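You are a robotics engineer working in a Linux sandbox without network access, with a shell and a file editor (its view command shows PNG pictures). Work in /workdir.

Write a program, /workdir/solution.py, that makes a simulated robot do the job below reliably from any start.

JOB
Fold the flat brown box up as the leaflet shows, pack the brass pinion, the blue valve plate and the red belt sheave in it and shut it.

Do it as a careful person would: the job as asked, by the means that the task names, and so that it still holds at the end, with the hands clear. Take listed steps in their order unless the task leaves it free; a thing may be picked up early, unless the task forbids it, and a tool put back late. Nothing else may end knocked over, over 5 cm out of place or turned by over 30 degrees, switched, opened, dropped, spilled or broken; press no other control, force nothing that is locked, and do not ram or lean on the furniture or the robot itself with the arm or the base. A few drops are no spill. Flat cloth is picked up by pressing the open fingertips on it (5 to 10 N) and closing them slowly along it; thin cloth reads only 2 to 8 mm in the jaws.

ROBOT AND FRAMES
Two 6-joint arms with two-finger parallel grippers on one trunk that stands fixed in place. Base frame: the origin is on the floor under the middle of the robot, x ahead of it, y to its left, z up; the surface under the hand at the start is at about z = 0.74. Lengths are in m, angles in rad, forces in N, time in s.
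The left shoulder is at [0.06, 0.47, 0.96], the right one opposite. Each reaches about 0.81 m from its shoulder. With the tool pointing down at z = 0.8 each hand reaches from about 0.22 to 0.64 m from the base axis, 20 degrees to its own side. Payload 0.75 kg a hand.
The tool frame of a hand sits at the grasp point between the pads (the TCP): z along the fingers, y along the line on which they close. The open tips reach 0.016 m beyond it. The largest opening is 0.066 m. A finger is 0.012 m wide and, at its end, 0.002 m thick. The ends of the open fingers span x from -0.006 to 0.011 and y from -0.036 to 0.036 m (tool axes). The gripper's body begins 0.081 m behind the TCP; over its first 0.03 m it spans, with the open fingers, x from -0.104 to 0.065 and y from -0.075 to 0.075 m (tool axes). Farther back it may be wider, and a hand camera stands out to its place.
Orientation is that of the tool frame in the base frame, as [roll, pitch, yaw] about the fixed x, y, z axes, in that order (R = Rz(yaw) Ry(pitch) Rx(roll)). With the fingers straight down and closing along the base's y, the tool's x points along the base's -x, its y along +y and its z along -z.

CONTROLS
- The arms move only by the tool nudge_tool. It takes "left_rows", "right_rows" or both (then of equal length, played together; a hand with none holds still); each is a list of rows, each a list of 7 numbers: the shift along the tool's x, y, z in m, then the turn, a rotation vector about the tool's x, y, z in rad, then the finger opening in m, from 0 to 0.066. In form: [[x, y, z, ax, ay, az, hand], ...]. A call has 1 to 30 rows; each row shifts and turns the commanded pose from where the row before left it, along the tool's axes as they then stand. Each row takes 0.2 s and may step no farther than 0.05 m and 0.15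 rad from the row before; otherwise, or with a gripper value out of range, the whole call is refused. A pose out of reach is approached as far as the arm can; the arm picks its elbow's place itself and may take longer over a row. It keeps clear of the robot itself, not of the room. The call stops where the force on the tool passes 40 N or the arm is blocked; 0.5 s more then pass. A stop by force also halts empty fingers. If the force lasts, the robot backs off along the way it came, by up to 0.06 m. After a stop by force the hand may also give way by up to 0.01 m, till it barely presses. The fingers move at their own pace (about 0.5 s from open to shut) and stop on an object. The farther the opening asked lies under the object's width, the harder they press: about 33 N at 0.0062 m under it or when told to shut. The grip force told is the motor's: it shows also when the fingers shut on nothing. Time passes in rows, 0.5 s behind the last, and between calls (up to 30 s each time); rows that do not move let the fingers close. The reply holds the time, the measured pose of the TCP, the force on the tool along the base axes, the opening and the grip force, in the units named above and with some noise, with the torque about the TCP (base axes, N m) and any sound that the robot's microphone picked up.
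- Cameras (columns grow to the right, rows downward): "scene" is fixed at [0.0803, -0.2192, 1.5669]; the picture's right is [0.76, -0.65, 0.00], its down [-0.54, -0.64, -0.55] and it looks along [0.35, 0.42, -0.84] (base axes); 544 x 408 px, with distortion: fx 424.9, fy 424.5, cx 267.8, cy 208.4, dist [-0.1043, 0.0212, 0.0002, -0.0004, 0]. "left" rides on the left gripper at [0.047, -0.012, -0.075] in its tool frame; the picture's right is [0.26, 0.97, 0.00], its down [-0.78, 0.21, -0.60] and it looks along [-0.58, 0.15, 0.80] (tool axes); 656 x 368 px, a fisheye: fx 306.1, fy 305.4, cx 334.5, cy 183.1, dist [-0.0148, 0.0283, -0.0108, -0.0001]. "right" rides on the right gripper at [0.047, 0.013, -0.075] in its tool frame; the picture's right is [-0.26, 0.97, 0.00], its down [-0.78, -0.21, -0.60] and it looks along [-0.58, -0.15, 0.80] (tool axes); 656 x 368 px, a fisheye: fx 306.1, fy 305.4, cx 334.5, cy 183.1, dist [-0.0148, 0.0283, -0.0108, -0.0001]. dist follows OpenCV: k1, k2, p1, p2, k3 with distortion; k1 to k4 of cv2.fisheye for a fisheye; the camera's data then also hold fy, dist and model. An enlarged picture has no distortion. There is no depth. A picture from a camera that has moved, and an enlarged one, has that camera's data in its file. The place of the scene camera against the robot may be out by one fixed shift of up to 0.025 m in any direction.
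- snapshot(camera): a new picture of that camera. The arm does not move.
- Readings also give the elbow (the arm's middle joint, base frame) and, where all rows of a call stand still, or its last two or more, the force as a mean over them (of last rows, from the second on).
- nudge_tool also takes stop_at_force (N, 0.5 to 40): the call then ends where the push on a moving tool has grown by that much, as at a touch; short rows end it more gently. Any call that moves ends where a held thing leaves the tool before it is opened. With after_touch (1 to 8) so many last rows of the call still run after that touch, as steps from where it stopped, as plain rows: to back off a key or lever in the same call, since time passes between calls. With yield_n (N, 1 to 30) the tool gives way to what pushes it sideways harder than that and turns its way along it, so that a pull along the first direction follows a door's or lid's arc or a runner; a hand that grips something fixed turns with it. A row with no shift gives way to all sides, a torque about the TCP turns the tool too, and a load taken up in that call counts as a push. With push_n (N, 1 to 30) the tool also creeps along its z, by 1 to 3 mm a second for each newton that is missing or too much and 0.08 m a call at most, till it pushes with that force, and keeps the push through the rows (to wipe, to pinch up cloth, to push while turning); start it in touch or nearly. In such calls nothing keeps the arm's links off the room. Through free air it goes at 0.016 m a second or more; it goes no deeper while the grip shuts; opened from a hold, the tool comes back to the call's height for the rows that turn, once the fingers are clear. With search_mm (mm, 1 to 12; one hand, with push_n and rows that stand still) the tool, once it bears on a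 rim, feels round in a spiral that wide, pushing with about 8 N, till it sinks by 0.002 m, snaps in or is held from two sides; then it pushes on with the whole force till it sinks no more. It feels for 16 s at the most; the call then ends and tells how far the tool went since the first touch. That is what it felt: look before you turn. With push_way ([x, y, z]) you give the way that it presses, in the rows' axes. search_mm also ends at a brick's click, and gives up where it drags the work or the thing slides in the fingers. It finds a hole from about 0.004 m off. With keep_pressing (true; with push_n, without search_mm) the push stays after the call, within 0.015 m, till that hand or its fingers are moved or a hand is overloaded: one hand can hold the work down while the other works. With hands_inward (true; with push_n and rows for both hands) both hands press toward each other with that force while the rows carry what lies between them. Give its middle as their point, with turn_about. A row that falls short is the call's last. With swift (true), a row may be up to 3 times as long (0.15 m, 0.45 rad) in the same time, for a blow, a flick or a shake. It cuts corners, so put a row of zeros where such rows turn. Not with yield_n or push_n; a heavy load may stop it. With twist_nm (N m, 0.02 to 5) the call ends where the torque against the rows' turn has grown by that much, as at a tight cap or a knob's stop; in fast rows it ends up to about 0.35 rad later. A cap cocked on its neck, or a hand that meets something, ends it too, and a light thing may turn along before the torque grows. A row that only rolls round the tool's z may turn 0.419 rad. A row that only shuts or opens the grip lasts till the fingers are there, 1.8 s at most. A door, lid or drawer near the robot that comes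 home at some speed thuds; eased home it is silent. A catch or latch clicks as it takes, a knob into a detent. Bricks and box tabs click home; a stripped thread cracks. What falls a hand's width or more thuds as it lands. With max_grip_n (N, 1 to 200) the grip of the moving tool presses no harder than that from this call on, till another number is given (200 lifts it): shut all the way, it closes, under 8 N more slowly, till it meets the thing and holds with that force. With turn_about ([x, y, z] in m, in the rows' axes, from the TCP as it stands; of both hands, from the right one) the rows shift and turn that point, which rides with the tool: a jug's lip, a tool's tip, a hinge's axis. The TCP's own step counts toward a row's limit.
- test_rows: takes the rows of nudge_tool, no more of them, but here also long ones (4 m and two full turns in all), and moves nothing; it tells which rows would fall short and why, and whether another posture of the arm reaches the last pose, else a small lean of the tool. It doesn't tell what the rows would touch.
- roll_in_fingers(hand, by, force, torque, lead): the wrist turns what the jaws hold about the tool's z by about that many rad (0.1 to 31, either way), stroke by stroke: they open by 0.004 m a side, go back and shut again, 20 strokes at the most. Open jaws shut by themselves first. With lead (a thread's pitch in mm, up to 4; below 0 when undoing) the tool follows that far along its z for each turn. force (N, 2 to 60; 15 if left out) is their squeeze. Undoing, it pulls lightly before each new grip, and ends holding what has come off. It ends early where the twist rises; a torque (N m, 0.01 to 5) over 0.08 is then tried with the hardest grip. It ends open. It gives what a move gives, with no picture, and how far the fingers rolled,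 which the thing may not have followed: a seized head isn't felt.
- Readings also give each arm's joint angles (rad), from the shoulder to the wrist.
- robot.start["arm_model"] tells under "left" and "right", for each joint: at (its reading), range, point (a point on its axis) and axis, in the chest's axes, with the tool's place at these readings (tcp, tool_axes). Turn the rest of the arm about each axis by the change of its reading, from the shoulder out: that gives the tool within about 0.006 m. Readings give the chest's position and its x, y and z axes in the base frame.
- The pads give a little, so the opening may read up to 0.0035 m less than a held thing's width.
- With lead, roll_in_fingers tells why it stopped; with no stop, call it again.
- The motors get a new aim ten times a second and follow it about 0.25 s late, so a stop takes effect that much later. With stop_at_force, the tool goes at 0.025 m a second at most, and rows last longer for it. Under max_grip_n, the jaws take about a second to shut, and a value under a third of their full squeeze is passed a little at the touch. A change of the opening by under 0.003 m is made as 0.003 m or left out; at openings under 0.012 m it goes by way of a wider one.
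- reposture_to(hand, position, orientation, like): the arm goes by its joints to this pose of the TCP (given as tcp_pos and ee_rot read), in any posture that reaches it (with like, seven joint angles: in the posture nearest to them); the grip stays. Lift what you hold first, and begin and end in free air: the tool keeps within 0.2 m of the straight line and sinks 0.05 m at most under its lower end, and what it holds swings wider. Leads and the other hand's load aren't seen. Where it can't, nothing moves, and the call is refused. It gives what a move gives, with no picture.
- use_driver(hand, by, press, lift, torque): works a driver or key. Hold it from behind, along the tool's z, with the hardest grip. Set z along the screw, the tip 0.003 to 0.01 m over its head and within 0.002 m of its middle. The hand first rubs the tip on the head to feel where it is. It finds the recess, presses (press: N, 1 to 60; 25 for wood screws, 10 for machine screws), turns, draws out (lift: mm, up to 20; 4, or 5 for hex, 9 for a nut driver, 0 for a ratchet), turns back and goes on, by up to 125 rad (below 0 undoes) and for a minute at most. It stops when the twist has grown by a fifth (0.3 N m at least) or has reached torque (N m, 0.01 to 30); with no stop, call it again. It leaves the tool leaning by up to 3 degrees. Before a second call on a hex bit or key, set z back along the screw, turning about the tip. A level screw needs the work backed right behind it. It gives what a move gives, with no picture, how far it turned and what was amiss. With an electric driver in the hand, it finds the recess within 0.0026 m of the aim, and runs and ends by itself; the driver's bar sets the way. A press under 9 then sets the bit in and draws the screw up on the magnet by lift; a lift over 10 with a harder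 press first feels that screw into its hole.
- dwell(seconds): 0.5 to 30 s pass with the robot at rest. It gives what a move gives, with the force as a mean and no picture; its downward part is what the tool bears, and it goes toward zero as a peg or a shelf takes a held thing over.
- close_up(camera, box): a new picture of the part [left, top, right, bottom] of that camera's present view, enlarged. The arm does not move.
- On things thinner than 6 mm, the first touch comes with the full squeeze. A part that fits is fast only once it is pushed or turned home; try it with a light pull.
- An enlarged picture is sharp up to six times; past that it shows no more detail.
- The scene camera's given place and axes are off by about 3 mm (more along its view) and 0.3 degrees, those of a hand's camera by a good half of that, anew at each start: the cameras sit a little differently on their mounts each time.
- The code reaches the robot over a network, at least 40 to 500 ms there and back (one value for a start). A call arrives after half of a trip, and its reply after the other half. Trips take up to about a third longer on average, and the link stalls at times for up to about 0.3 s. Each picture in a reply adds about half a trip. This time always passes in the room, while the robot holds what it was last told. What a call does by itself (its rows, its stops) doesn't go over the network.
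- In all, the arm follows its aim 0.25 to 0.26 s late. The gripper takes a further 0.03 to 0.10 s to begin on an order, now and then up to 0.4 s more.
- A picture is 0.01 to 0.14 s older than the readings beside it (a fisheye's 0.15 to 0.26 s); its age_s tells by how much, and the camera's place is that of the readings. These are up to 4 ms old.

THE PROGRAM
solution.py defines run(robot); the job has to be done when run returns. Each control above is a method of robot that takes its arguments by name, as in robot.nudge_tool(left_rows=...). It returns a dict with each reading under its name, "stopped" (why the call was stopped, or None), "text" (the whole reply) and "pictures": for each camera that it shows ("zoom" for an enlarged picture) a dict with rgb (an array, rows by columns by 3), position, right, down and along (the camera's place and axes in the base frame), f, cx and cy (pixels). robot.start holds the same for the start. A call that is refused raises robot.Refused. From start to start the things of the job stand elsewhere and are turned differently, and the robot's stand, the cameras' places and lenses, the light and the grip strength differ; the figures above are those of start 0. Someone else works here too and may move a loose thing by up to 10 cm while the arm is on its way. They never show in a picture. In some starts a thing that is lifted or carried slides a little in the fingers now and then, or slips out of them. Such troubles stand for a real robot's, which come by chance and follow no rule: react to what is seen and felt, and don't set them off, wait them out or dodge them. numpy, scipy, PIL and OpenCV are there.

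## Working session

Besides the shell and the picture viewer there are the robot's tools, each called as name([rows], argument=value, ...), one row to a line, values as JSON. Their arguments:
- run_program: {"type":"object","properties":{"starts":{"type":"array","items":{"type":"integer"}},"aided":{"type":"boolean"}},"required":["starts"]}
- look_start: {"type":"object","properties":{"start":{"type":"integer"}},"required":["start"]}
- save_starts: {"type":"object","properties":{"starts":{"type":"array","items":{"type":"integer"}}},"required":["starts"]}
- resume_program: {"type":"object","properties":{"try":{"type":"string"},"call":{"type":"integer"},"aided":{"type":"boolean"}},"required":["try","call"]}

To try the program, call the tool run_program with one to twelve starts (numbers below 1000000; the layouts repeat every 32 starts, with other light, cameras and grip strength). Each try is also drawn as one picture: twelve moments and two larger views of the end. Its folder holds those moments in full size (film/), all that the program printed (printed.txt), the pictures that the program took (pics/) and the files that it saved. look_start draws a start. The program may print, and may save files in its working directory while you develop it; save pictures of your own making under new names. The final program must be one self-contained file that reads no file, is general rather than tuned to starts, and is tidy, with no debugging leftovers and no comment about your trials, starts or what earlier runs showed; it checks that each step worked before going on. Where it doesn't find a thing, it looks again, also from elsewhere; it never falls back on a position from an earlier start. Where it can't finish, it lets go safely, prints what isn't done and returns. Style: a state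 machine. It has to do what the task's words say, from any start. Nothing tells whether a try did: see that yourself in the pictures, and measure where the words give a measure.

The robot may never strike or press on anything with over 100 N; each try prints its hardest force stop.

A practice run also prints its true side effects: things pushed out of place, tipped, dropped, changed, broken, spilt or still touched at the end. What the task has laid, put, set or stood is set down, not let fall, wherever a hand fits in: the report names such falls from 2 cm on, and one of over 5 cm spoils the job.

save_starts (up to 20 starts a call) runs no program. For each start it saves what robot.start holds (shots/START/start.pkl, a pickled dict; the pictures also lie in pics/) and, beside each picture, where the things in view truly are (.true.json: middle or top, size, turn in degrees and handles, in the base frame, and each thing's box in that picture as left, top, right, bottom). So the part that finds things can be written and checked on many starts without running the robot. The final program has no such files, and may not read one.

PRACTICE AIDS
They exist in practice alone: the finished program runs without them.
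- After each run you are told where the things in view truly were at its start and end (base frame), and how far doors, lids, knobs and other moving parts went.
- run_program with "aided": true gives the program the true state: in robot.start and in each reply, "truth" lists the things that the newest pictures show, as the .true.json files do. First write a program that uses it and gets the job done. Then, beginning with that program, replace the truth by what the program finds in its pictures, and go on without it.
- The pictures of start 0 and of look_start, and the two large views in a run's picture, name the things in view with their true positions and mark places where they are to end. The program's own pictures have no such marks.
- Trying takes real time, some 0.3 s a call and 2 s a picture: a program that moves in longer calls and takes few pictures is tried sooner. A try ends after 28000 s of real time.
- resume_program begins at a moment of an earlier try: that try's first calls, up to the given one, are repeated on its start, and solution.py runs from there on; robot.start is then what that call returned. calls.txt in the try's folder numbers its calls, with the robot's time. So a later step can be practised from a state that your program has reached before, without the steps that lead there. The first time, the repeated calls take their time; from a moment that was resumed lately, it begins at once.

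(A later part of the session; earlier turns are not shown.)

```bash
cd /workdir; ls dev; wc -l dev/*.py; cat dev/10_math.py dev/20_box.py dev/30_arm.py
```

```text
10_math.py
20_box.py
30_arm.py
40_sight.py
50_job.py
dbg.py
dry.py
geo.py
harness.py
load.py
mk
mont.py
old
out
   58 dev/10_math.py
  126 dev/20_box.py
  215 dev/30_arm.py
  265 dev/40_sight.py
  362 dev/50_job.py
   18 dev/dbg.py
   30 dev/dry.py
   38 dev/geo.py
   98 dev/harness.py
    8 dev/load.py
   11 dev/mont.py
 1229 total
"""Folds the flat mailer box, packs three parts in it and shuts it."""
import re
from collections import namedtuple
from functools import partial

import cv2
import numpy as np
from scipy.ndimage import map_coordinates
from scipy.spatial.transform import Rotation

TABLE = 0.74
UP = np.array([0.0, 0.0, 1.0])


class Trouble(Exception):
    """A step did not work out."""


def unit(v):
    v = np.asarray(v, float)
    return v / np.linalg.norm(v, axis=-1, keepdims=True)


def rotation(vector):
    return Rotation.from_rotvec(vector).as_matrix()


def rotvec(matrix):
    return Rotation.from_matrix(matrix).as_rotvec()


def rz(a):
    c, s = np.cos(a), np.sin(a)
    return np.array([[c, -s, 0], [s, c, 0], [0, 0, 1.0]])


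def ry(a):
    c, s = np.cos(a), np.sin(a)
    return np.array([[c, 0, s], [0, 1.0, 0], [-s, 0, c]])


def sin(degrees):
    return np.sin(np.radians(degrees))


def cos(degrees):
    return np.cos(np.radians(degrees))


def wrap(a):
    return (a + np.pi) % (2 * np.pi) - np.pi


def tool_axes(along, closing):
    """Tool orientation with the fingers along one direction, closing as nearly as may be along the other."""
    z = unit(along)
    y = unit(closing - z * np.dot(closing, z))
    return np.stack([np.cross(y, z), y, z], 1)


# The blank: outlines in mm in the frame of its base (u across, v toward the lid, w up)

HALF = 0.0015
SIDE = [(91.5, -75), (136.5, -75), (136.5, 75), (91.5, 75)]
FRONT_EAR = [(94, -73.5), (94, -133), (125, -133), (135, -113), (135, -73.5)]
BACK_EAR = [(94, 73.5), (135, 73.5), (135, 105), (125, 125.5), (94, 125.5)]
WING = [(86, 127.5), (92, 129), (98, 132), (107, 140.5), (116, 152.5), (124.5, 168), (124.5, 244), (86, 258)]


def mirrored(outline):
    return [(-u, v) for u, v in outline[::-1]]


def symmetric(half):
    return half + mirrored(half)


# name: parent, a point on the crease, the axis about which it folds up, outline
PANELS = {
    "base": (None, (0, 0), (0, 0), symmetric([(91.5, -76.5), (91.5, 76.5)])),
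    "far side": ("base", (91.5, 0), (0, -1), SIDE),
    "near side": ("base", (-91.5, 0), (0, 1), mirrored(SIDE)),
    "far front ear": ("far side", (0, -73.5), (-1, 0), FRONT_EAR),
    "near front ear": ("near side", (0, -73.5), (-1, 0), mirrored(FRONT_EAR)),
    "far back ear": ("far side", (0, 73.5), (1, 0), BACK_EAR),
    "near back ear": ("near side", (0, 73.5), (1, 0), mirrored(BACK_EAR)),
    "front wall": ("base", (0, -76.5), (-1, 0), symmetric([(93, -123), (93, -83), (91.5, -76.5)])),
    "wall top": ("front wall", (0, -121.5), (-1, 0), symmetric([(88.5, -128.2), (88.5, -121.5)])),
    "inner wall": ("wall top", (0, -128.2), (-1, 0),
                   symmetric([(33, -172.5), (34, -176), (66, -176), (67, -172.5), (85.5, -172.5), (88.5, -128.2)])),
    "back wall": ("base", (0, 76.5), (1, 0), symmetric([(91.5, 76.5), (91.5, 123)])),
    "lid": ("back wall", (0, 121.5), (1, 0), symmetric([(88, 121.5), (88, 266.5)])),
    "far wing": ("lid", (86, 0), (0, -1), WING),
    "near wing": ("lid", (-86, 0), (0, 1), mirrored(WING)),
    "flap": ("lid", (0, 265), (1, 0), symmetric([(83, 265), (71, 302)])),
}
NAMES = list(PANELS)
CREASES = NAMES[1:]


def carried_by(name):
    """The creases between a panel and the base."""
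    return [] if name == "base" else [name] + carried_by(PANELS[name][0])


def outline_samples(spacing=3.0):
    rows = []
    for index, name in enumerate(NAMES):
        corners = np.array(PANELS[name][3], float)
        for a, b in zip(corners, np.roll(corners, -1, 0)):
            length = np.linalg.norm(b - a)
            t = (b - a) / length
            rows += [(index, *(a + t * s), t[1], -t[0]) for s in np.arange(2, length - 1.9, spacing)]
    rows = np.array(rows)
    flat = np.zeros(len(rows))
    return rows[:, 0].astype(int), np.c_[rows[:, 1:3] / 1000, flat], np.c_[rows[:, 3:], flat]


def panel_raster(name):
    """The panel drawn at two pixels a mm, with the middle of the base at row 400 and column 300."""
    image = np.zeros((1040, 600), np.uint8)
    cv2.fillPoly(image, [np.int32((np.array(PANELS[name][3]) * 2 + (300, 400)) * 16)], 1, shift=4)
    return image.astype(bool)


EDGE_PANEL, EDGE_POINT, EDGE_NORMAL = outline_samples()
RASTERS = [panel_raster(name) for name in NAMES]
CARRIES = np.array([[crease in carried_by(name) for crease in CREASES] for name in NAMES])


class Box:
    """Where the box is and how far each crease is folded (degrees)."""

    def __init__(self, x=0.0, y=0.0, yaw=0.0):
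        self.origin = np.array([x, y, TABLE + HALF])
        self.axes = rz(yaw)
        self.angle = dict.fromkeys(CREASES, 0.0)

    @property
    def yaw(self):
        return np.arctan2(self.axes[1, 0], self.axes[0, 0])

    def copy(self, angles=()):
        other = Box()
        other.origin, other.axes, other.angle = self.origin.copy(), self.axes.copy(), {**self.angle, **dict(angles)}
        return other

    def frame(self, name):
        """Rotation and shift that take a panel from the flat blank to its place."""
        if name == "base":
            return self.axes, self.origin
        parent, pivot, axis, _ = PANELS[name]
        axes, shift = self.frame(parent)
        pivot = np.array([*pivot, 0]) / 1000
        turned = axes @ rotation(np.array([*axis, 0]) * np.radians(self.angle[name]))
        return turned, shift + (axes - turned) @ pivot

    def at(self, u, v, w):
        """The place at u and v from the middle of the base and w over its underside, in mm."""
        return self.origin + self.axes @ (np.array([u, v, w]) / 1000 - HALF * UP)

    def local(self, point):
        return (self.axes.T @ (point - self.origin) + HALF * UP) * 1000

    def way(self, u, v, w):
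        return self.axes @ np.array([u, v, w], float)

    def on(self, name, u, v, w=0.0):
        """The place of a point of the blank, w mm off the panel's middle toward its inner face."""
        axes, shift = self.frame(name)
        return shift + axes @ np.array([u, v, w]) / 1000

    def cast(self, eye, rays):
        """For each ray from the eye: the nearest panel that it hits (or -1) and how far along the ray."""
        hit, depth = np.full(len(rays), -1), np.full(len(rays), np.inf)
        for index, name in enumerate(NAMES):
            axes, shift = self.frame(name)
            start, way = axes.T @ (eye - shift), rays @ axes
            for height in (-HALF, 0, HALF):
                far = (height - start[2]) / (way[:, 2] + 1e-12)
                cell = np.rint(np.clip((start[:2] + way[:, :2] * far[:, None]) * 2000 + (300, 400), 0, (599, 1039)))
                met = RASTERS[index][cell[:, 1].astype(int), cell[:, 0].astype(int)] & (far > 0) & (far < depth)
                hit[met], depth[met] = index, far[met]
        return hit, depth


# The arms. A pose is that of the point where the shut fingertips meet.

UPPER_ARM, BEND, FOREARM, HAND = 0.30586, 0.1961, 0.300, 0.1997
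TIP = np.array([0.0025, 0.0, 0.016])
OPEN = 0.066
LOWEST = np.array([-3.0, -1.75, 0.40, -3.0, -1.78, -3.0])
HIGHEST = np.array([3.0, 1.20, 3.00, 3.0, 2.14, 3.0])
STIFFNESS = np.array([73.0, 280.0, 215.0, 58.0, 85.0, 25.0])
FRICTION = np.array([4.7, 12.5, 8.0, 2.0, 1.5, 5.0]) / 1000
SAG = np.array([0.0, -8.0, 3.0, 0.0, -2.5, 0.0]) / 1000

Step = namedtuple("Step", "q opening force")


class OutOfReach(Trouble):
    pass


class Arm:
    """One arm: its kinematics, what is known of its errors, and the steps that it is to take next."""

    def __init__(self, name, reply):
        self.name = name
        self.side = 1 if name == "left" else -1
        self.shoulder = np.array([0.06, 0.47 * self.side, reply["chest position"][2]])
        self.signs = np.array([-1, 1, 1, -1, 1, -1.0]) if name == "left" else np.ones(6)
        self.offset, self.shift, self.bias = np.zeros(6), np.zeros(3), SAG.copy()
        self.read(reply)
        self.anchor(self.opening)

    def chain(self, q):
        """Fingertip pose and Jacobian of a faultless arm."""
        waist = rz(q[0])
        elbow = self.shoulder + waist @ ry(q[1] + BEND)[:, 2] * UPPER_ARM
        forearm = waist @ ry(q[1] + q[2])
        wrist = elbow + forearm[:, 2] * FOREARM
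        rolled = forearm @ rz(q[3])
        axes = rolled @ ry(q[4]) @ rz(q[5])
        tip = wrist + axes @ (TIP + HAND * UP)
        turns = np.array([UP, waist[:, 1], waist[:, 1], forearm[:, 2], rolled[:, 1], axes[:, 2]])
        points = np.array([self.shoulder, self.shoulder, elbow, wrist, wrist, wrist])
        return tip, axes, np.vstack([np.cross(turns, tip - points).T, turns.T])

    def place(self, q):
        """The true pose at these joint readings."""
        tip, axes, _ = self.chain(q + self.offset)
        return tip + self.shift, axes

    def solve(self, tip, axes, near):
        """The joint readings, nearest to those given, at which the true pose is this one."""
        d = tip - self.shift - axes @ (TIP + HAND * UP) - self.shoulder
        c = (d @ d - UPPER_ARM ** 2 - FOREARM ** 2) / (2 * UPPER_ARM * FOREARM)
        if abs(c) > 1:
            raise OutOfReach(f"the {self.name} arm does not reach {np.round(tip, 3)}")
        bend = np.arccos(c)
        q1 = np.arctan2(d[1], d[0])
        q2 = np.arctan2(np.hypot(d[0], d[1]), d[2]) - np.arctan2(FOREARM * np.sin(bend), UPPER_ARM + FOREARM * c) - BEND
        m = (rz(q1) @ ry(q2 + bend + BEND)).T @ axes
        q4, q5, q6 = np.arctan2(m[1, 2], m[0, 2]), np.arccos(np.clip(m[2, 2], -1, 1)), np.arctan2(m[2, 1], -m[2, 0])
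        both = wrap(np.array([[q1, q2, bend + BEND, q4, q5, q6],
                              [q1, q2, bend + BEND, q4 + np.pi, -q5, q6 + np.pi]]) - self.offset)
        q = min(both, key=lambda q: np.abs(q - near).sum())
        if (q < LOWEST).any() or (q > HIGHEST).any():
            raise OutOfReach(f"the {self.name} arm meets a joint limit at {np.round(tip, 3)}")
        return q

    def read(self, reply):
        """Blends the readings of the joints and of the tool into one set of joint angles."""
        joints = reply[self.name + "_joint angles"]
        q = np.array(joints[:2] + joints[3:]) * self.signs
        tip, axes, jacobian = self.chain(q)
        told = Rotation.from_euler("xyz", reply[self.name + "_ee_rot"]).as_matrix()
        miss = np.r_[reply[self.name + "_tcp_pos"] + axes @ TIP - tip, rotvec(told @ axes.T)]
        weight = 1 / np.array([0.0003] * 3 + [0.002] * 3)
        system = np.vstack([jacobian * weight[:, None], np.eye(6) / 0.0007])
        self.q = q + np.linalg.lstsq(system, np.r_[miss * weight, np.zeros(6)], rcond=None)[0]
        self.opening = reply[self.name + "_gripper_width"]
        self.force = np.array(reply[self.name + "_contact_force"])

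    def anchor(self, opening):
        """The robot's own aim now is the pose that it reads."""
        self.aim, self.way, self.steps = self.q.copy(), np.zeros(6), []
        self.done = Step(self.q.copy(), min(opening, OPEN), np.zeros(3))

    @property
    def last(self):
        return self.steps[-1] if self.steps else self.done

    @property
    def pose(self):
        return self.place(self.q)

    @property
    def target(self):
        return self.place(self.last.q)

    @property
    def miss(self):
        return self.pose[0] - self.place(self.done.q)[0]

    def line(self, tip=None, axes=None, opening=None, force=None, pace=0.02, rows=1):
        """Queues a straight move, pace m a row. The force is what the tool is to press with at its end."""
        first = self.last
        start, was = self.target
        tip, axes = start if tip is None else np.asarray(tip), was if axes is None else axes
        opening = first.opening if opening is None else opening
        force = first.force if force is None else np.asarray(force, float)
        turn = rotvec(was.T @ axes)
        rows = max(rows, int(np.ceil(max(np.linalg.norm(tip - start), 0.25 * np.linalg.norm(turn)) / pace)))
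        for share in np.arange(1, rows + 1) / rows:
            q = self.solve(start + (tip - start) * share, was @ rotation(turn * share), self.last.q)
            self.steps.append(Step(q, opening, first.force + (force - first.force) * share))

    def swing(self, tip, axes, opening=None):
        """Queues a move by the joints that eases to its end."""
        first = self.last
        q = self.solve(tip, axes, first.q * [1, 1, 1, 0.3, 0, 0.3] + [0, 0, 0, 0, 1, 0])
        probes = [self.chain(first.q + (q - first.q) * share) for share in np.linspace(0, 1, 9)]
        rows = 2 + int(8 * max(max(np.linalg.norm(b[0] - a[0]) / 0.042, np.linalg.norm(rotvec(a[1].T @ b[1])) / 0.13)
                               for a, b in zip(probes, probes[1:])))
        shares = np.cumsum(np.minimum(np.arange(rows, 0, -1) ** 2, 6))
        self.steps += [Step(first.q + (q - first.q) * share, first.opening if opening is None else opening, np.zeros(3))
                       for share in shares / shares[-1]]

    def wait(self, rows=1, opening=None):
        self.steps += [self.last if opening is None else self.last._replace(opening=opening)] * rows

    def command(self, step):
        """The joint aims that bring the arm to a step against its friction, its sag and the load."""
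        was, now = (s.q + self.chain(s.q)[2][:3].T @ s.force / STIFFNESS for s in (self.done, step))
        if step.force[2] < -15 and np.allclose(step.q, self.done.q, atol=1e-4):
            was = step.q
        self.way, self.done = np.clip(self.way + (now - was) / 0.001, -1, 1), step
        return now + self.bias + FRICTION * self.way

    def learn(self):
        """Takes note of how far from its aim a free arm has come to rest."""
        if not self.done.force.any() and self.target[0][2] > TABLE + 0.015 and np.linalg.norm(self.miss) < 0.012:
            self.bias = self.bias + 0.5 * (self.done.q - self.q)

    def row(self, aim, opening):
        (tip, axes, _), (new_tip, new_axes, _) = self.chain(self.aim), self.chain(aim)
        self.aim = aim
        shift = axes.T @ (new_tip - new_axes @ TIP - tip) + TIP
        return [*map(float, shift), *map(float, rotvec(axes.T @ new_axes)), float(np.clip(opening, 0, OPEN))]

    def parts(self, aim):
        """Into how many rows the way to this aim has to be cut."""
        (tip, axes, _), (new_tip, new_axes, _) = self.chain(self.aim), self.chain(aim)
        return 1 + int(max(np.linalg.norm(new_tip - tip) / 0.045, np.linalg.norm(rotvec(axes.T @ new_axes)) / 0.14))


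class Arms:
    """Plays the queued steps of both arms together."""

    def __init__(self, robot):
        self.robot, self.reply = robot, robot.start
        self.left, self.right = self.both = Arm("left", robot.start), Arm("right", robot.start)

    def take(self, reply):
        self.reply = reply
        for arm in self.both:
            arm.read(reply)

    def level(self):
        """Lets the arm with fewer steps wait for the other."""
        longest = max(len(arm.steps) for arm in self.both)
        for arm in self.both:
            arm.wait(longest - len(arm.steps))

    def rows(self, plan):
        """One call's rows from the start of the plan, and for each row the entry of the plan that it leads to."""
        rows, entries = {arm.name + "_rows": [] for arm in self.both}, []
        for index, entry in enumerate(plan):
            parts = max(arm.parts(aim) for arm, (aim, _) in zip(self.both, entry))
            if len(entries) + parts > 30:
                break
            for left in range(parts, 0, -1):
                for arm, (aim, opening) in zip(self.both, entry):
                    rows[arm.name + "_rows"].append(arm.row(arm.aim + (aim - arm.aim) / left, opening))
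            entries += [index] * parts
        return rows, entries

    def play(self, carrying=False, **options):
        """Card that slips from between the fingers stops a call too; the move then goes on."""
        travelling = [arm for arm in self.both if np.abs(arm.last.q - arm.done.q).max() > 0.05]
        idle = [arm for arm in self.both if not arm.steps]
        self.level()
        plan = [[(arm.aim if arm in idle else arm.command(step), step.opening) for arm, step in zip(self.both, steps)]
                for steps in zip(self.left.steps, self.right.steps)]
        for arm in self.both:
            arm.steps = []
        self.heard, slips = "", 0
        while plan:
            rows, entries = self.rows(plan)
            self.take(self.robot.nudge_tool(**rows, **options))
            text, stop = self.reply["text"], self.reply["stopped"] or ""
            self.heard += "".join(line for line in text.splitlines() if "sound" in line or "heard" in line)
            if not stop and "out of reach" not in text and "would meet" not in text:
                plan = plan[entries[-1] + 1:]
                continue
            row = re.search(r"row (\d+)", stop)
            plan = plan[entries[min(int(row[1]), len(entries)) - 1 if row else -1]:]
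            if carrying or slips > 10 or "held thing" not in stop:
                for arm, (_, opening) in zip(self.both, plan[0]):
                    arm.anchor(opening)
                raise Trouble(f"a move was cut short: {stop or text[-200:]}")
            self.halted(self.both, stop)
            slips += 1
            for arm in self.both:
                arm.aim = arm.q.copy()
        for arm in travelling:
            arm.learn()
```

```bash
cd /workdir; cat dev/40_sight.py
```

```text
# Sight: the box's outline in the pictures tells its place, its creases and the errors of the arms

BOX, FOLDS = slice(0, 6), slice(6, 20)
JOINTS = {"left": slice(20, 26), "right": slice(35, 41)}
SHIFT = {"left": slice(26, 29), "right": slice(41, 44)}
MOUNT = {"left": slice(29, 35), "right": slice(44, 50), "scene": slice(50, 56)}
BLUR = slice(56, 62)
AREA = np.array([[0.15, -0.55], [0.85, 0.75]])


def balanced(picture):
    """The picture without its colour cast, as told by the robot's own dark grey parts."""
    rgb = cv2.GaussianBlur(np.asarray(picture, np.float32), (0, 0), 0.7)
    bright, clipped = rgb.mean(2), rgb[..., 0] > 245
    grey = rgb[(bright > 12) & (bright < np.clip(np.percentile(bright, 30), 30, 70))]
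    grey = grey[np.ptp(grey, axis=1) < 0.45 * grey.mean(1)]
    if len(grey) > 500:
        rgb /= np.median(grey / grey.mean(1, keepdims=True), 0) ** 0.85
    red, green, blue = rgb.transpose(2, 0, 1)
    red[clipped] = np.maximum(red, green + 0.67 * (green - blue))[clipped]
    return rgb


class View:
    """A picture with the place of its camera."""

    def __init__(self, picture, camera, arm=None):
        self.picture, self.camera, self.arm = picture, camera, arm
        self.q = arm.q.copy() if arm else None
        self.told = (np.array(picture["position"]), Rotation.from_matrix(
            np.stack([picture["right"], picture["down"], picture["along"]], 1)).as_matrix())
        self.eye, self.axes = self.told
        self.rgb = balanced(picture["rgb"])
        red, green, blue = self.rgb.transpose(2, 0, 1)
        self.bright, self.warmth = self.rgb.mean(2), np.log((red + 5) / (blue + 5))
        self.yellowness = (green - blue) / np.maximum(red - blue, 1)
        self.card = (self.warmth > 0.22) & (self.warmth < 0.8) & (np.abs(self.yellowness - 0.6) < 0.25) & (self.bright > 35)
        self.table = (self.warmth < -0.04) & (self.warmth > -0.45) & (self.bright > 45)

    def correct(self, mount):
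        """Puts the camera where the errors of its arm and of its mount say that it is."""
        self.eye, self.axes = self.told
        if self.arm:
            (read_tip, read_axes, _), (tip, axes) = self.arm.chain(self.q), self.arm.place(self.q)
            turn = axes @ read_axes.T
            self.eye, self.axes = tip + turn @ (self.eye - read_tip), turn @ self.axes
        self.eye, self.axes = self.eye + self.axes @ mount[:3], self.axes @ rotation(mount[3:])

    def project(self, points):
        x, y, z = np.moveaxis((points - self.eye) @ self.axes, -1, 0)
        model, k = self.picture.get("model"), self.picture.get("dist")
        if model == "fisheye":
            r = np.hypot(x, y) + 1e-12
            t = np.arctan2(r, z)
            scale = t * np.polyval([*k[::-1], 1], np.minimum(t, 1.4) ** 2) / r
            a, b = x * scale, y * scale
        else:
            a, b = x / np.maximum(z, 1e-3), y / np.maximum(z, 1e-3)
            if model == "radial":
                r2 = np.minimum(a * a + b * b, 1.5)
                scale = np.polyval([k[4], k[1], k[0], 1], r2)
                a, b = (a * scale + 2 * k[2] * a * b + k[3] * (r2 + 2 * a * a),
                        b * scale + k[2] * (r2 + 2 * b * b) + 2 * k[3] * a * b)
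        f = self.picture["f"]
        return np.stack([f * a + self.picture["cx"], self.picture.get("fy", f) * b + self.picture["cy"]], -1)

    def plan(self, image, height, cell):
        """The picture as seen from straight above on a level plane: rows along x, columns along y."""
        x, y = np.meshgrid(*(np.arange(a, b, cell) for a, b in zip(*AREA)), indexing="ij")
        points = np.stack([x, y, np.full(x.shape, height)], -1)
        return self.sample(image, self.project(points), 0) * (unit(points - self.eye) @ self.axes[:, 2] > 0.4)

    @staticmethod
    def sample(image, pixels, outside=np.nan):
        return map_coordinates(image.astype(np.float32), [pixels[..., 1], pixels[..., 0]], order=1, cval=outside)


def twist(about, axes):
    """What shifts along these axes and turns round them through a point do, as shifts and turns about the origin."""
    return np.block([[axes, np.cross(about, axes.T).T], [np.zeros((3, 3)), axes]])


class Tracker:
    """A Kalman filter over the box and the errors of arms and cameras, fed with the box's edges."""

    def __init__(self, arms):
        self.arms, self.box = arms, Box()
        self.mount = {camera: np.zeros(6) for camera in MOUNT}
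        spread = np.zeros(BLUR.stop)
        for hand in JOINTS:
            spread[JOINTS[hand]] = [0.012, 0.012, 0.015, 0.05, 0.05, 0.05]
            spread[SHIFT[hand]] = 0.002
            spread[MOUNT[hand]] = [0.0015] * 3 + [0.003] * 3
        spread[MOUNT["scene"]] = [0.012] * 3 + [0.005] * 3
        self.covariance = np.diag(spread ** 2)

    def forget(self, indices, spread):
        self.covariance[indices, :] = self.covariance[:, indices] = 0
        self.covariance[indices, indices] = np.square(spread)

    def loosen(self, mm=2.0, degrees=1.0):
        """The box may have slid; it lies flat on the table."""
        self.box.origin[2], self.box.axes = TABLE + HALF, rz(self.box.yaw)
        self.covariance[[0, 1, 5], [0, 1, 5]] += np.array([mm / 1000, mm / 1000, np.radians(degrees)]) ** 2
        self.forget([2, 3, 4], [0.0001, 0.001, 0.001])

    def expect(self, crease, degrees, spread):
        self.box.angle[crease] = degrees
        self.forget([FOLDS.start + CREASES.index(crease)], [np.radians(spread)])

    def doubt(self, crease):
        index = FOLDS.start + CREASES.index(crease)
        return np.degrees(np.sqrt(self.covariance[index, index]))

    def apply(self, change):
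        self.box.origin = self.box.origin + change[:3]
        self.box.axes = rotation(change[3:6]) @ self.box.axes
        for crease, turn in zip(CREASES, change[FOLDS]):
            self.box.angle[crease] += np.degrees(turn)
        for arm in self.arms.both:
            arm.offset = arm.offset + change[JOINTS[arm.name]]
            arm.shift = arm.shift + change[SHIFT[arm.name]]
        for camera in MOUNT:
            self.mount[camera] = self.mount[camera] + change[MOUNT[camera]]

    def influence(self, view, points, panels, gradient):
        """How each unknown changes a pixel measure that has this gradient at these points of the box."""
        wrench = np.c_[gradient, np.cross(points, gradient)]
        rows = np.zeros((len(points), BLUR.stop))
        rows[:, BOX] = wrench @ twist(self.box.origin, np.eye(3))
        for index, crease in enumerate(CREASES):
            _, pivot, axis, _ = PANELS[crease]
            axis = self.box.frame(crease)[0] @ [*axis, 0]
            rows[:, FOLDS.start + index] = wrench @ np.r_[np.cross(self.box.on(crease, *pivot), axis), axis]
        rows[:, FOLDS] *= CARRIES[panels]
        rows[:, MOUNT[view.camera]] = rows[:, BLUR] = -wrench @ twist(view.eye, view.axes)
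        if view.arm:
            tip, _, jacobian = view.arm.chain(view.q + view.arm.offset)
            rows[:, JOINTS[view.camera]] = -wrench @ twist(tip, np.eye(3)) @ jacobian
            rows[:, SHIFT[view.camera]] = -gradient
        return rows

    def outline(self, view):
        """The points where the box should stand against the background, and the picture's normal there."""
        frames = [self.box.frame(name) for name in NAMES]
        axes, shifts = np.array([f[0] for f in frames])[EDGE_PANEL], np.array([f[1] for f in frames])[EDGE_PANEL]
        points = np.einsum("nij,nj->ni", axes, EDGE_POINT) + shifts
        outward, face = np.einsum("nij,nj->ni", axes, EDGE_NORMAL), axes[:, :, 2]
        rays = points - view.eye
        corner = np.sign((rays * face).sum(1) * (rays * outward).sum(1))[:, None]
        points = points - corner * HALF * face
        rays = points - view.eye
        across = unit(np.cross(rays, np.cross(face, outward)))
        across *= np.sign((across * (outward - corner * face)).sum(1))[:, None]
        margin = 3 * np.linalg.norm(rays, axis=1)[:, None] / view.picture["f"]
        free = (self.box.cast(view.eye, rays + across * margin)[0] < 0) & (rays @ view.axes[:, 2] > 0.01)
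        points, across, tangent = points[free], across[free], np.cross(face, outward)[free]
        pixels = view.project(points)
        slopes = np.stack([(view.project(points + step) - pixels) * 1e5 for step in np.eye(3) / 1e5], 2)
        normal = unit(np.einsum("nij,nj->ni", slopes, tangent)[:, ::-1] * (1, -1) + 1e-9)
        gradient = np.einsum("ni,nij->nj", normal, slopes)
        sign = np.sign((gradient * across).sum(1))[:, None]
        return points, EDGE_PANEL[free], pixels, normal * sign, gradient * sign

    @staticmethod
    def edges(view, pixels, normal, reach):
        """How far along each normal the card gives way to the background, and where it does so at all."""
        steps = np.arange(-np.ceil(reach.max()) - 4, np.ceil(reach.max()) + 4.1, 0.5)
        line = pixels[:, None] + steps[None, :, None] * normal[:, None]
        contrast, card, warmth, bright = (view.sample(image, line) for image in (
            view.rgb[..., 0] - view.rgb[..., 2], view.card, view.warmth, view.bright))
        fall = np.nan_to_num(contrast[:, 5:-7] - contrast[:, 7:-5])
        near = np.abs(steps[6:-6]) / reach[:, None]
        lit = bright[:, 12:] / (bright[:, :-12] + 1)
        behind = (warmth[:, 12:] < -0.04) & (lit > 0.3) | (warmth[:, 12:] < 0.12) & (lit > 0.55)
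        fits = (card[:, :-12] > 0.5) & behind & (near <= 1)
        score = np.where(fits, fall * (1 - 0.5 * near), 0)
        each, best = np.arange(len(pixels)), np.clip(score.argmax(1), 1, score.shape[1] - 2)
        a, b, c = fall[each, best - 1], fall[each, best], fall[each, best + 1]
        return steps[6:-6][best] + 0.25 * np.clip((a - c) / (a - 2 * b + c - 1e-6), -1, 1), score[each, best] > 4

    def search(self, view, turn=180):
        """The box whose flat panels best cover the card that the picture shows, and the share that they cover."""
        cell, middle = 0.004, 85
        evidence = view.plan(view.card.astype(np.float32) - view.table, TABLE + 2 * HALF, cell).astype(np.float32)
        best = (-np.inf, None)
        for yaw in self.box.yaw + np.radians(np.arange(-turn, turn, 3)):
            flat, whole = np.zeros((2, 2 * middle + 1, 2 * middle + 1), np.uint8)
            for name in NAMES:
                corners = np.array(PANELS[name][3]) @ rz(yaw)[:2, :2].T / 1000 / cell + middle
                lying = all(abs(self.box.angle[crease]) < 20 for crease in carried_by(name))
                for image in (flat, whole) if lying else (whole,):
                    cv2.fillPoly(image, [np.int32(corners[:, ::-1] * 16)], 1, shift=4)
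            rim = cv2.dilate(flat, np.ones((9, 9))) > whole
            score = cv2.filter2D(evidence, -1, flat.astype(np.float32) - rim, borderType=cv2.BORDER_CONSTANT) / flat.sum()
            if score.max() > best[0]:
                best = score.max(), Box(*(AREA[0] + cell * np.array(np.unravel_index(score.argmax(), score.shape))), yaw)
        return best[1], best[0]

    @staticmethod
    def cover(view, box, names):
        """Where in the picture these panels are."""
        image = np.zeros(view.card.shape, np.uint8)
        for name in names:
            axes, shift = box.frame(name)
            pixels = view.project(EDGE_POINT[EDGE_PANEL == NAMES.index(name)] @ axes.T + shift)
            cv2.fillPoly(image, [np.int32(np.clip(pixels, -2000, 2000) * 16)], 1, shift=4)
        return image > 0

    def scan(self, views, crease, angles):
        """For each of these angles of a crease: by how many square mm the panels on it cover more card than table."""
        moved = [name for name in NAMES if crease in carried_by(name)]
        scores = np.zeros(len(angles))
        for view in views:
            free = ~self.cover(view, self.box, [name for name in NAMES if name not in moved])
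            pixel = 1000 * np.linalg.norm(self.box.on(crease, *PANELS[crease][3][0]) - view.eye) / view.picture["f"]
            evidence = (view.card.astype(np.float32) - view.table) * free * pixel ** 2
            scores += [evidence[self.cover(view, self.box.copy({crease: a}), moved)].sum() for a in angles]
        return scores

    def leap(self, view, seen):
        """The likeliest change of the unknowns that puts the box where a search saw it."""
        spots = [(u, v, 3) for u in (-90, 90) for v in (-120, 0, 120, 240)]
        points, goals = (np.array([box.at(*spot) for spot in spots]) for box in (self.box, seen))
        rows, misses = [], []
        for point, goal in zip(points, goals):
            ray = unit(goal - view.eye)
            across = np.eye(3) - np.outer(ray, ray)
            rows.append(self.influence(view, np.array([point] * 3), [0] * 3, across))
            misses.append(across @ (goal - point))
        rows, misses = np.vstack(rows), np.concatenate(misses)
        gain = self.covariance @ rows.T
        return gain @ np.linalg.solve(rows @ gain + 0.008 ** 2 * np.eye(len(rows)), misses)

    def update(self, view, wide=False):
        """Fits the model to a picture. Returns how many points of its outline lie on an edge there."""
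        view.correct(self.mount[view.camera])
        seen, share = self.search(view, 45) if wide else (None, 0)
        self.forget(list(range(BLUR.start, BLUR.stop)), [0.0003] * 3 + [0.0015] * 3)
        prior = self.covariance + 1e-14 * np.eye(BLUR.stop)
        information, change = np.linalg.inv(prior), self.leap(view, seen) if share > 0.2 else np.zeros(BLUR.stop)
        self.apply(change)
        for limit in (30, 30, 20, 12, 8, 5, 3, 2.5):
            view.correct(self.mount[view.camera] + change[BLUR])
            points, panels, pixels, normal, gradient = self.outline(view)
            rows = self.influence(view, points, panels, gradient)
            reach = np.clip(3 * np.sqrt(((rows @ prior) * rows).sum(1)), 2.5, limit)
            miss, found = self.edges(view, pixels, normal, reach) if len(points) else (reach, reach < 0)
            if found.sum() < 12:
                self.apply(-change)
                return 0
            rows, miss, step = rows[found], miss[found], np.zeros(BLUR.stop)
            for floor in (max(0.5, limit / 4), max(0.5, limit / 8), 0.5, 0.5, 0.5):
                left = miss - rows @ step
                scale = max(floor, 1.5 * np.median(np.abs(left)))
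                weight = 0.25 / (scale ** 2 + left ** 2)
                total = information + rows.T @ (rows * weight[:, None])
                step = np.linalg.solve(total, rows.T @ (weight * miss) - information @ change)
            self.apply(step)
            change = change + step
        self.covariance = np.linalg.inv(total)
        view.correct(self.mount[view.camera] + change[BLUR])
        return int((np.abs(miss - rows @ step) < 1.0).sum())
```

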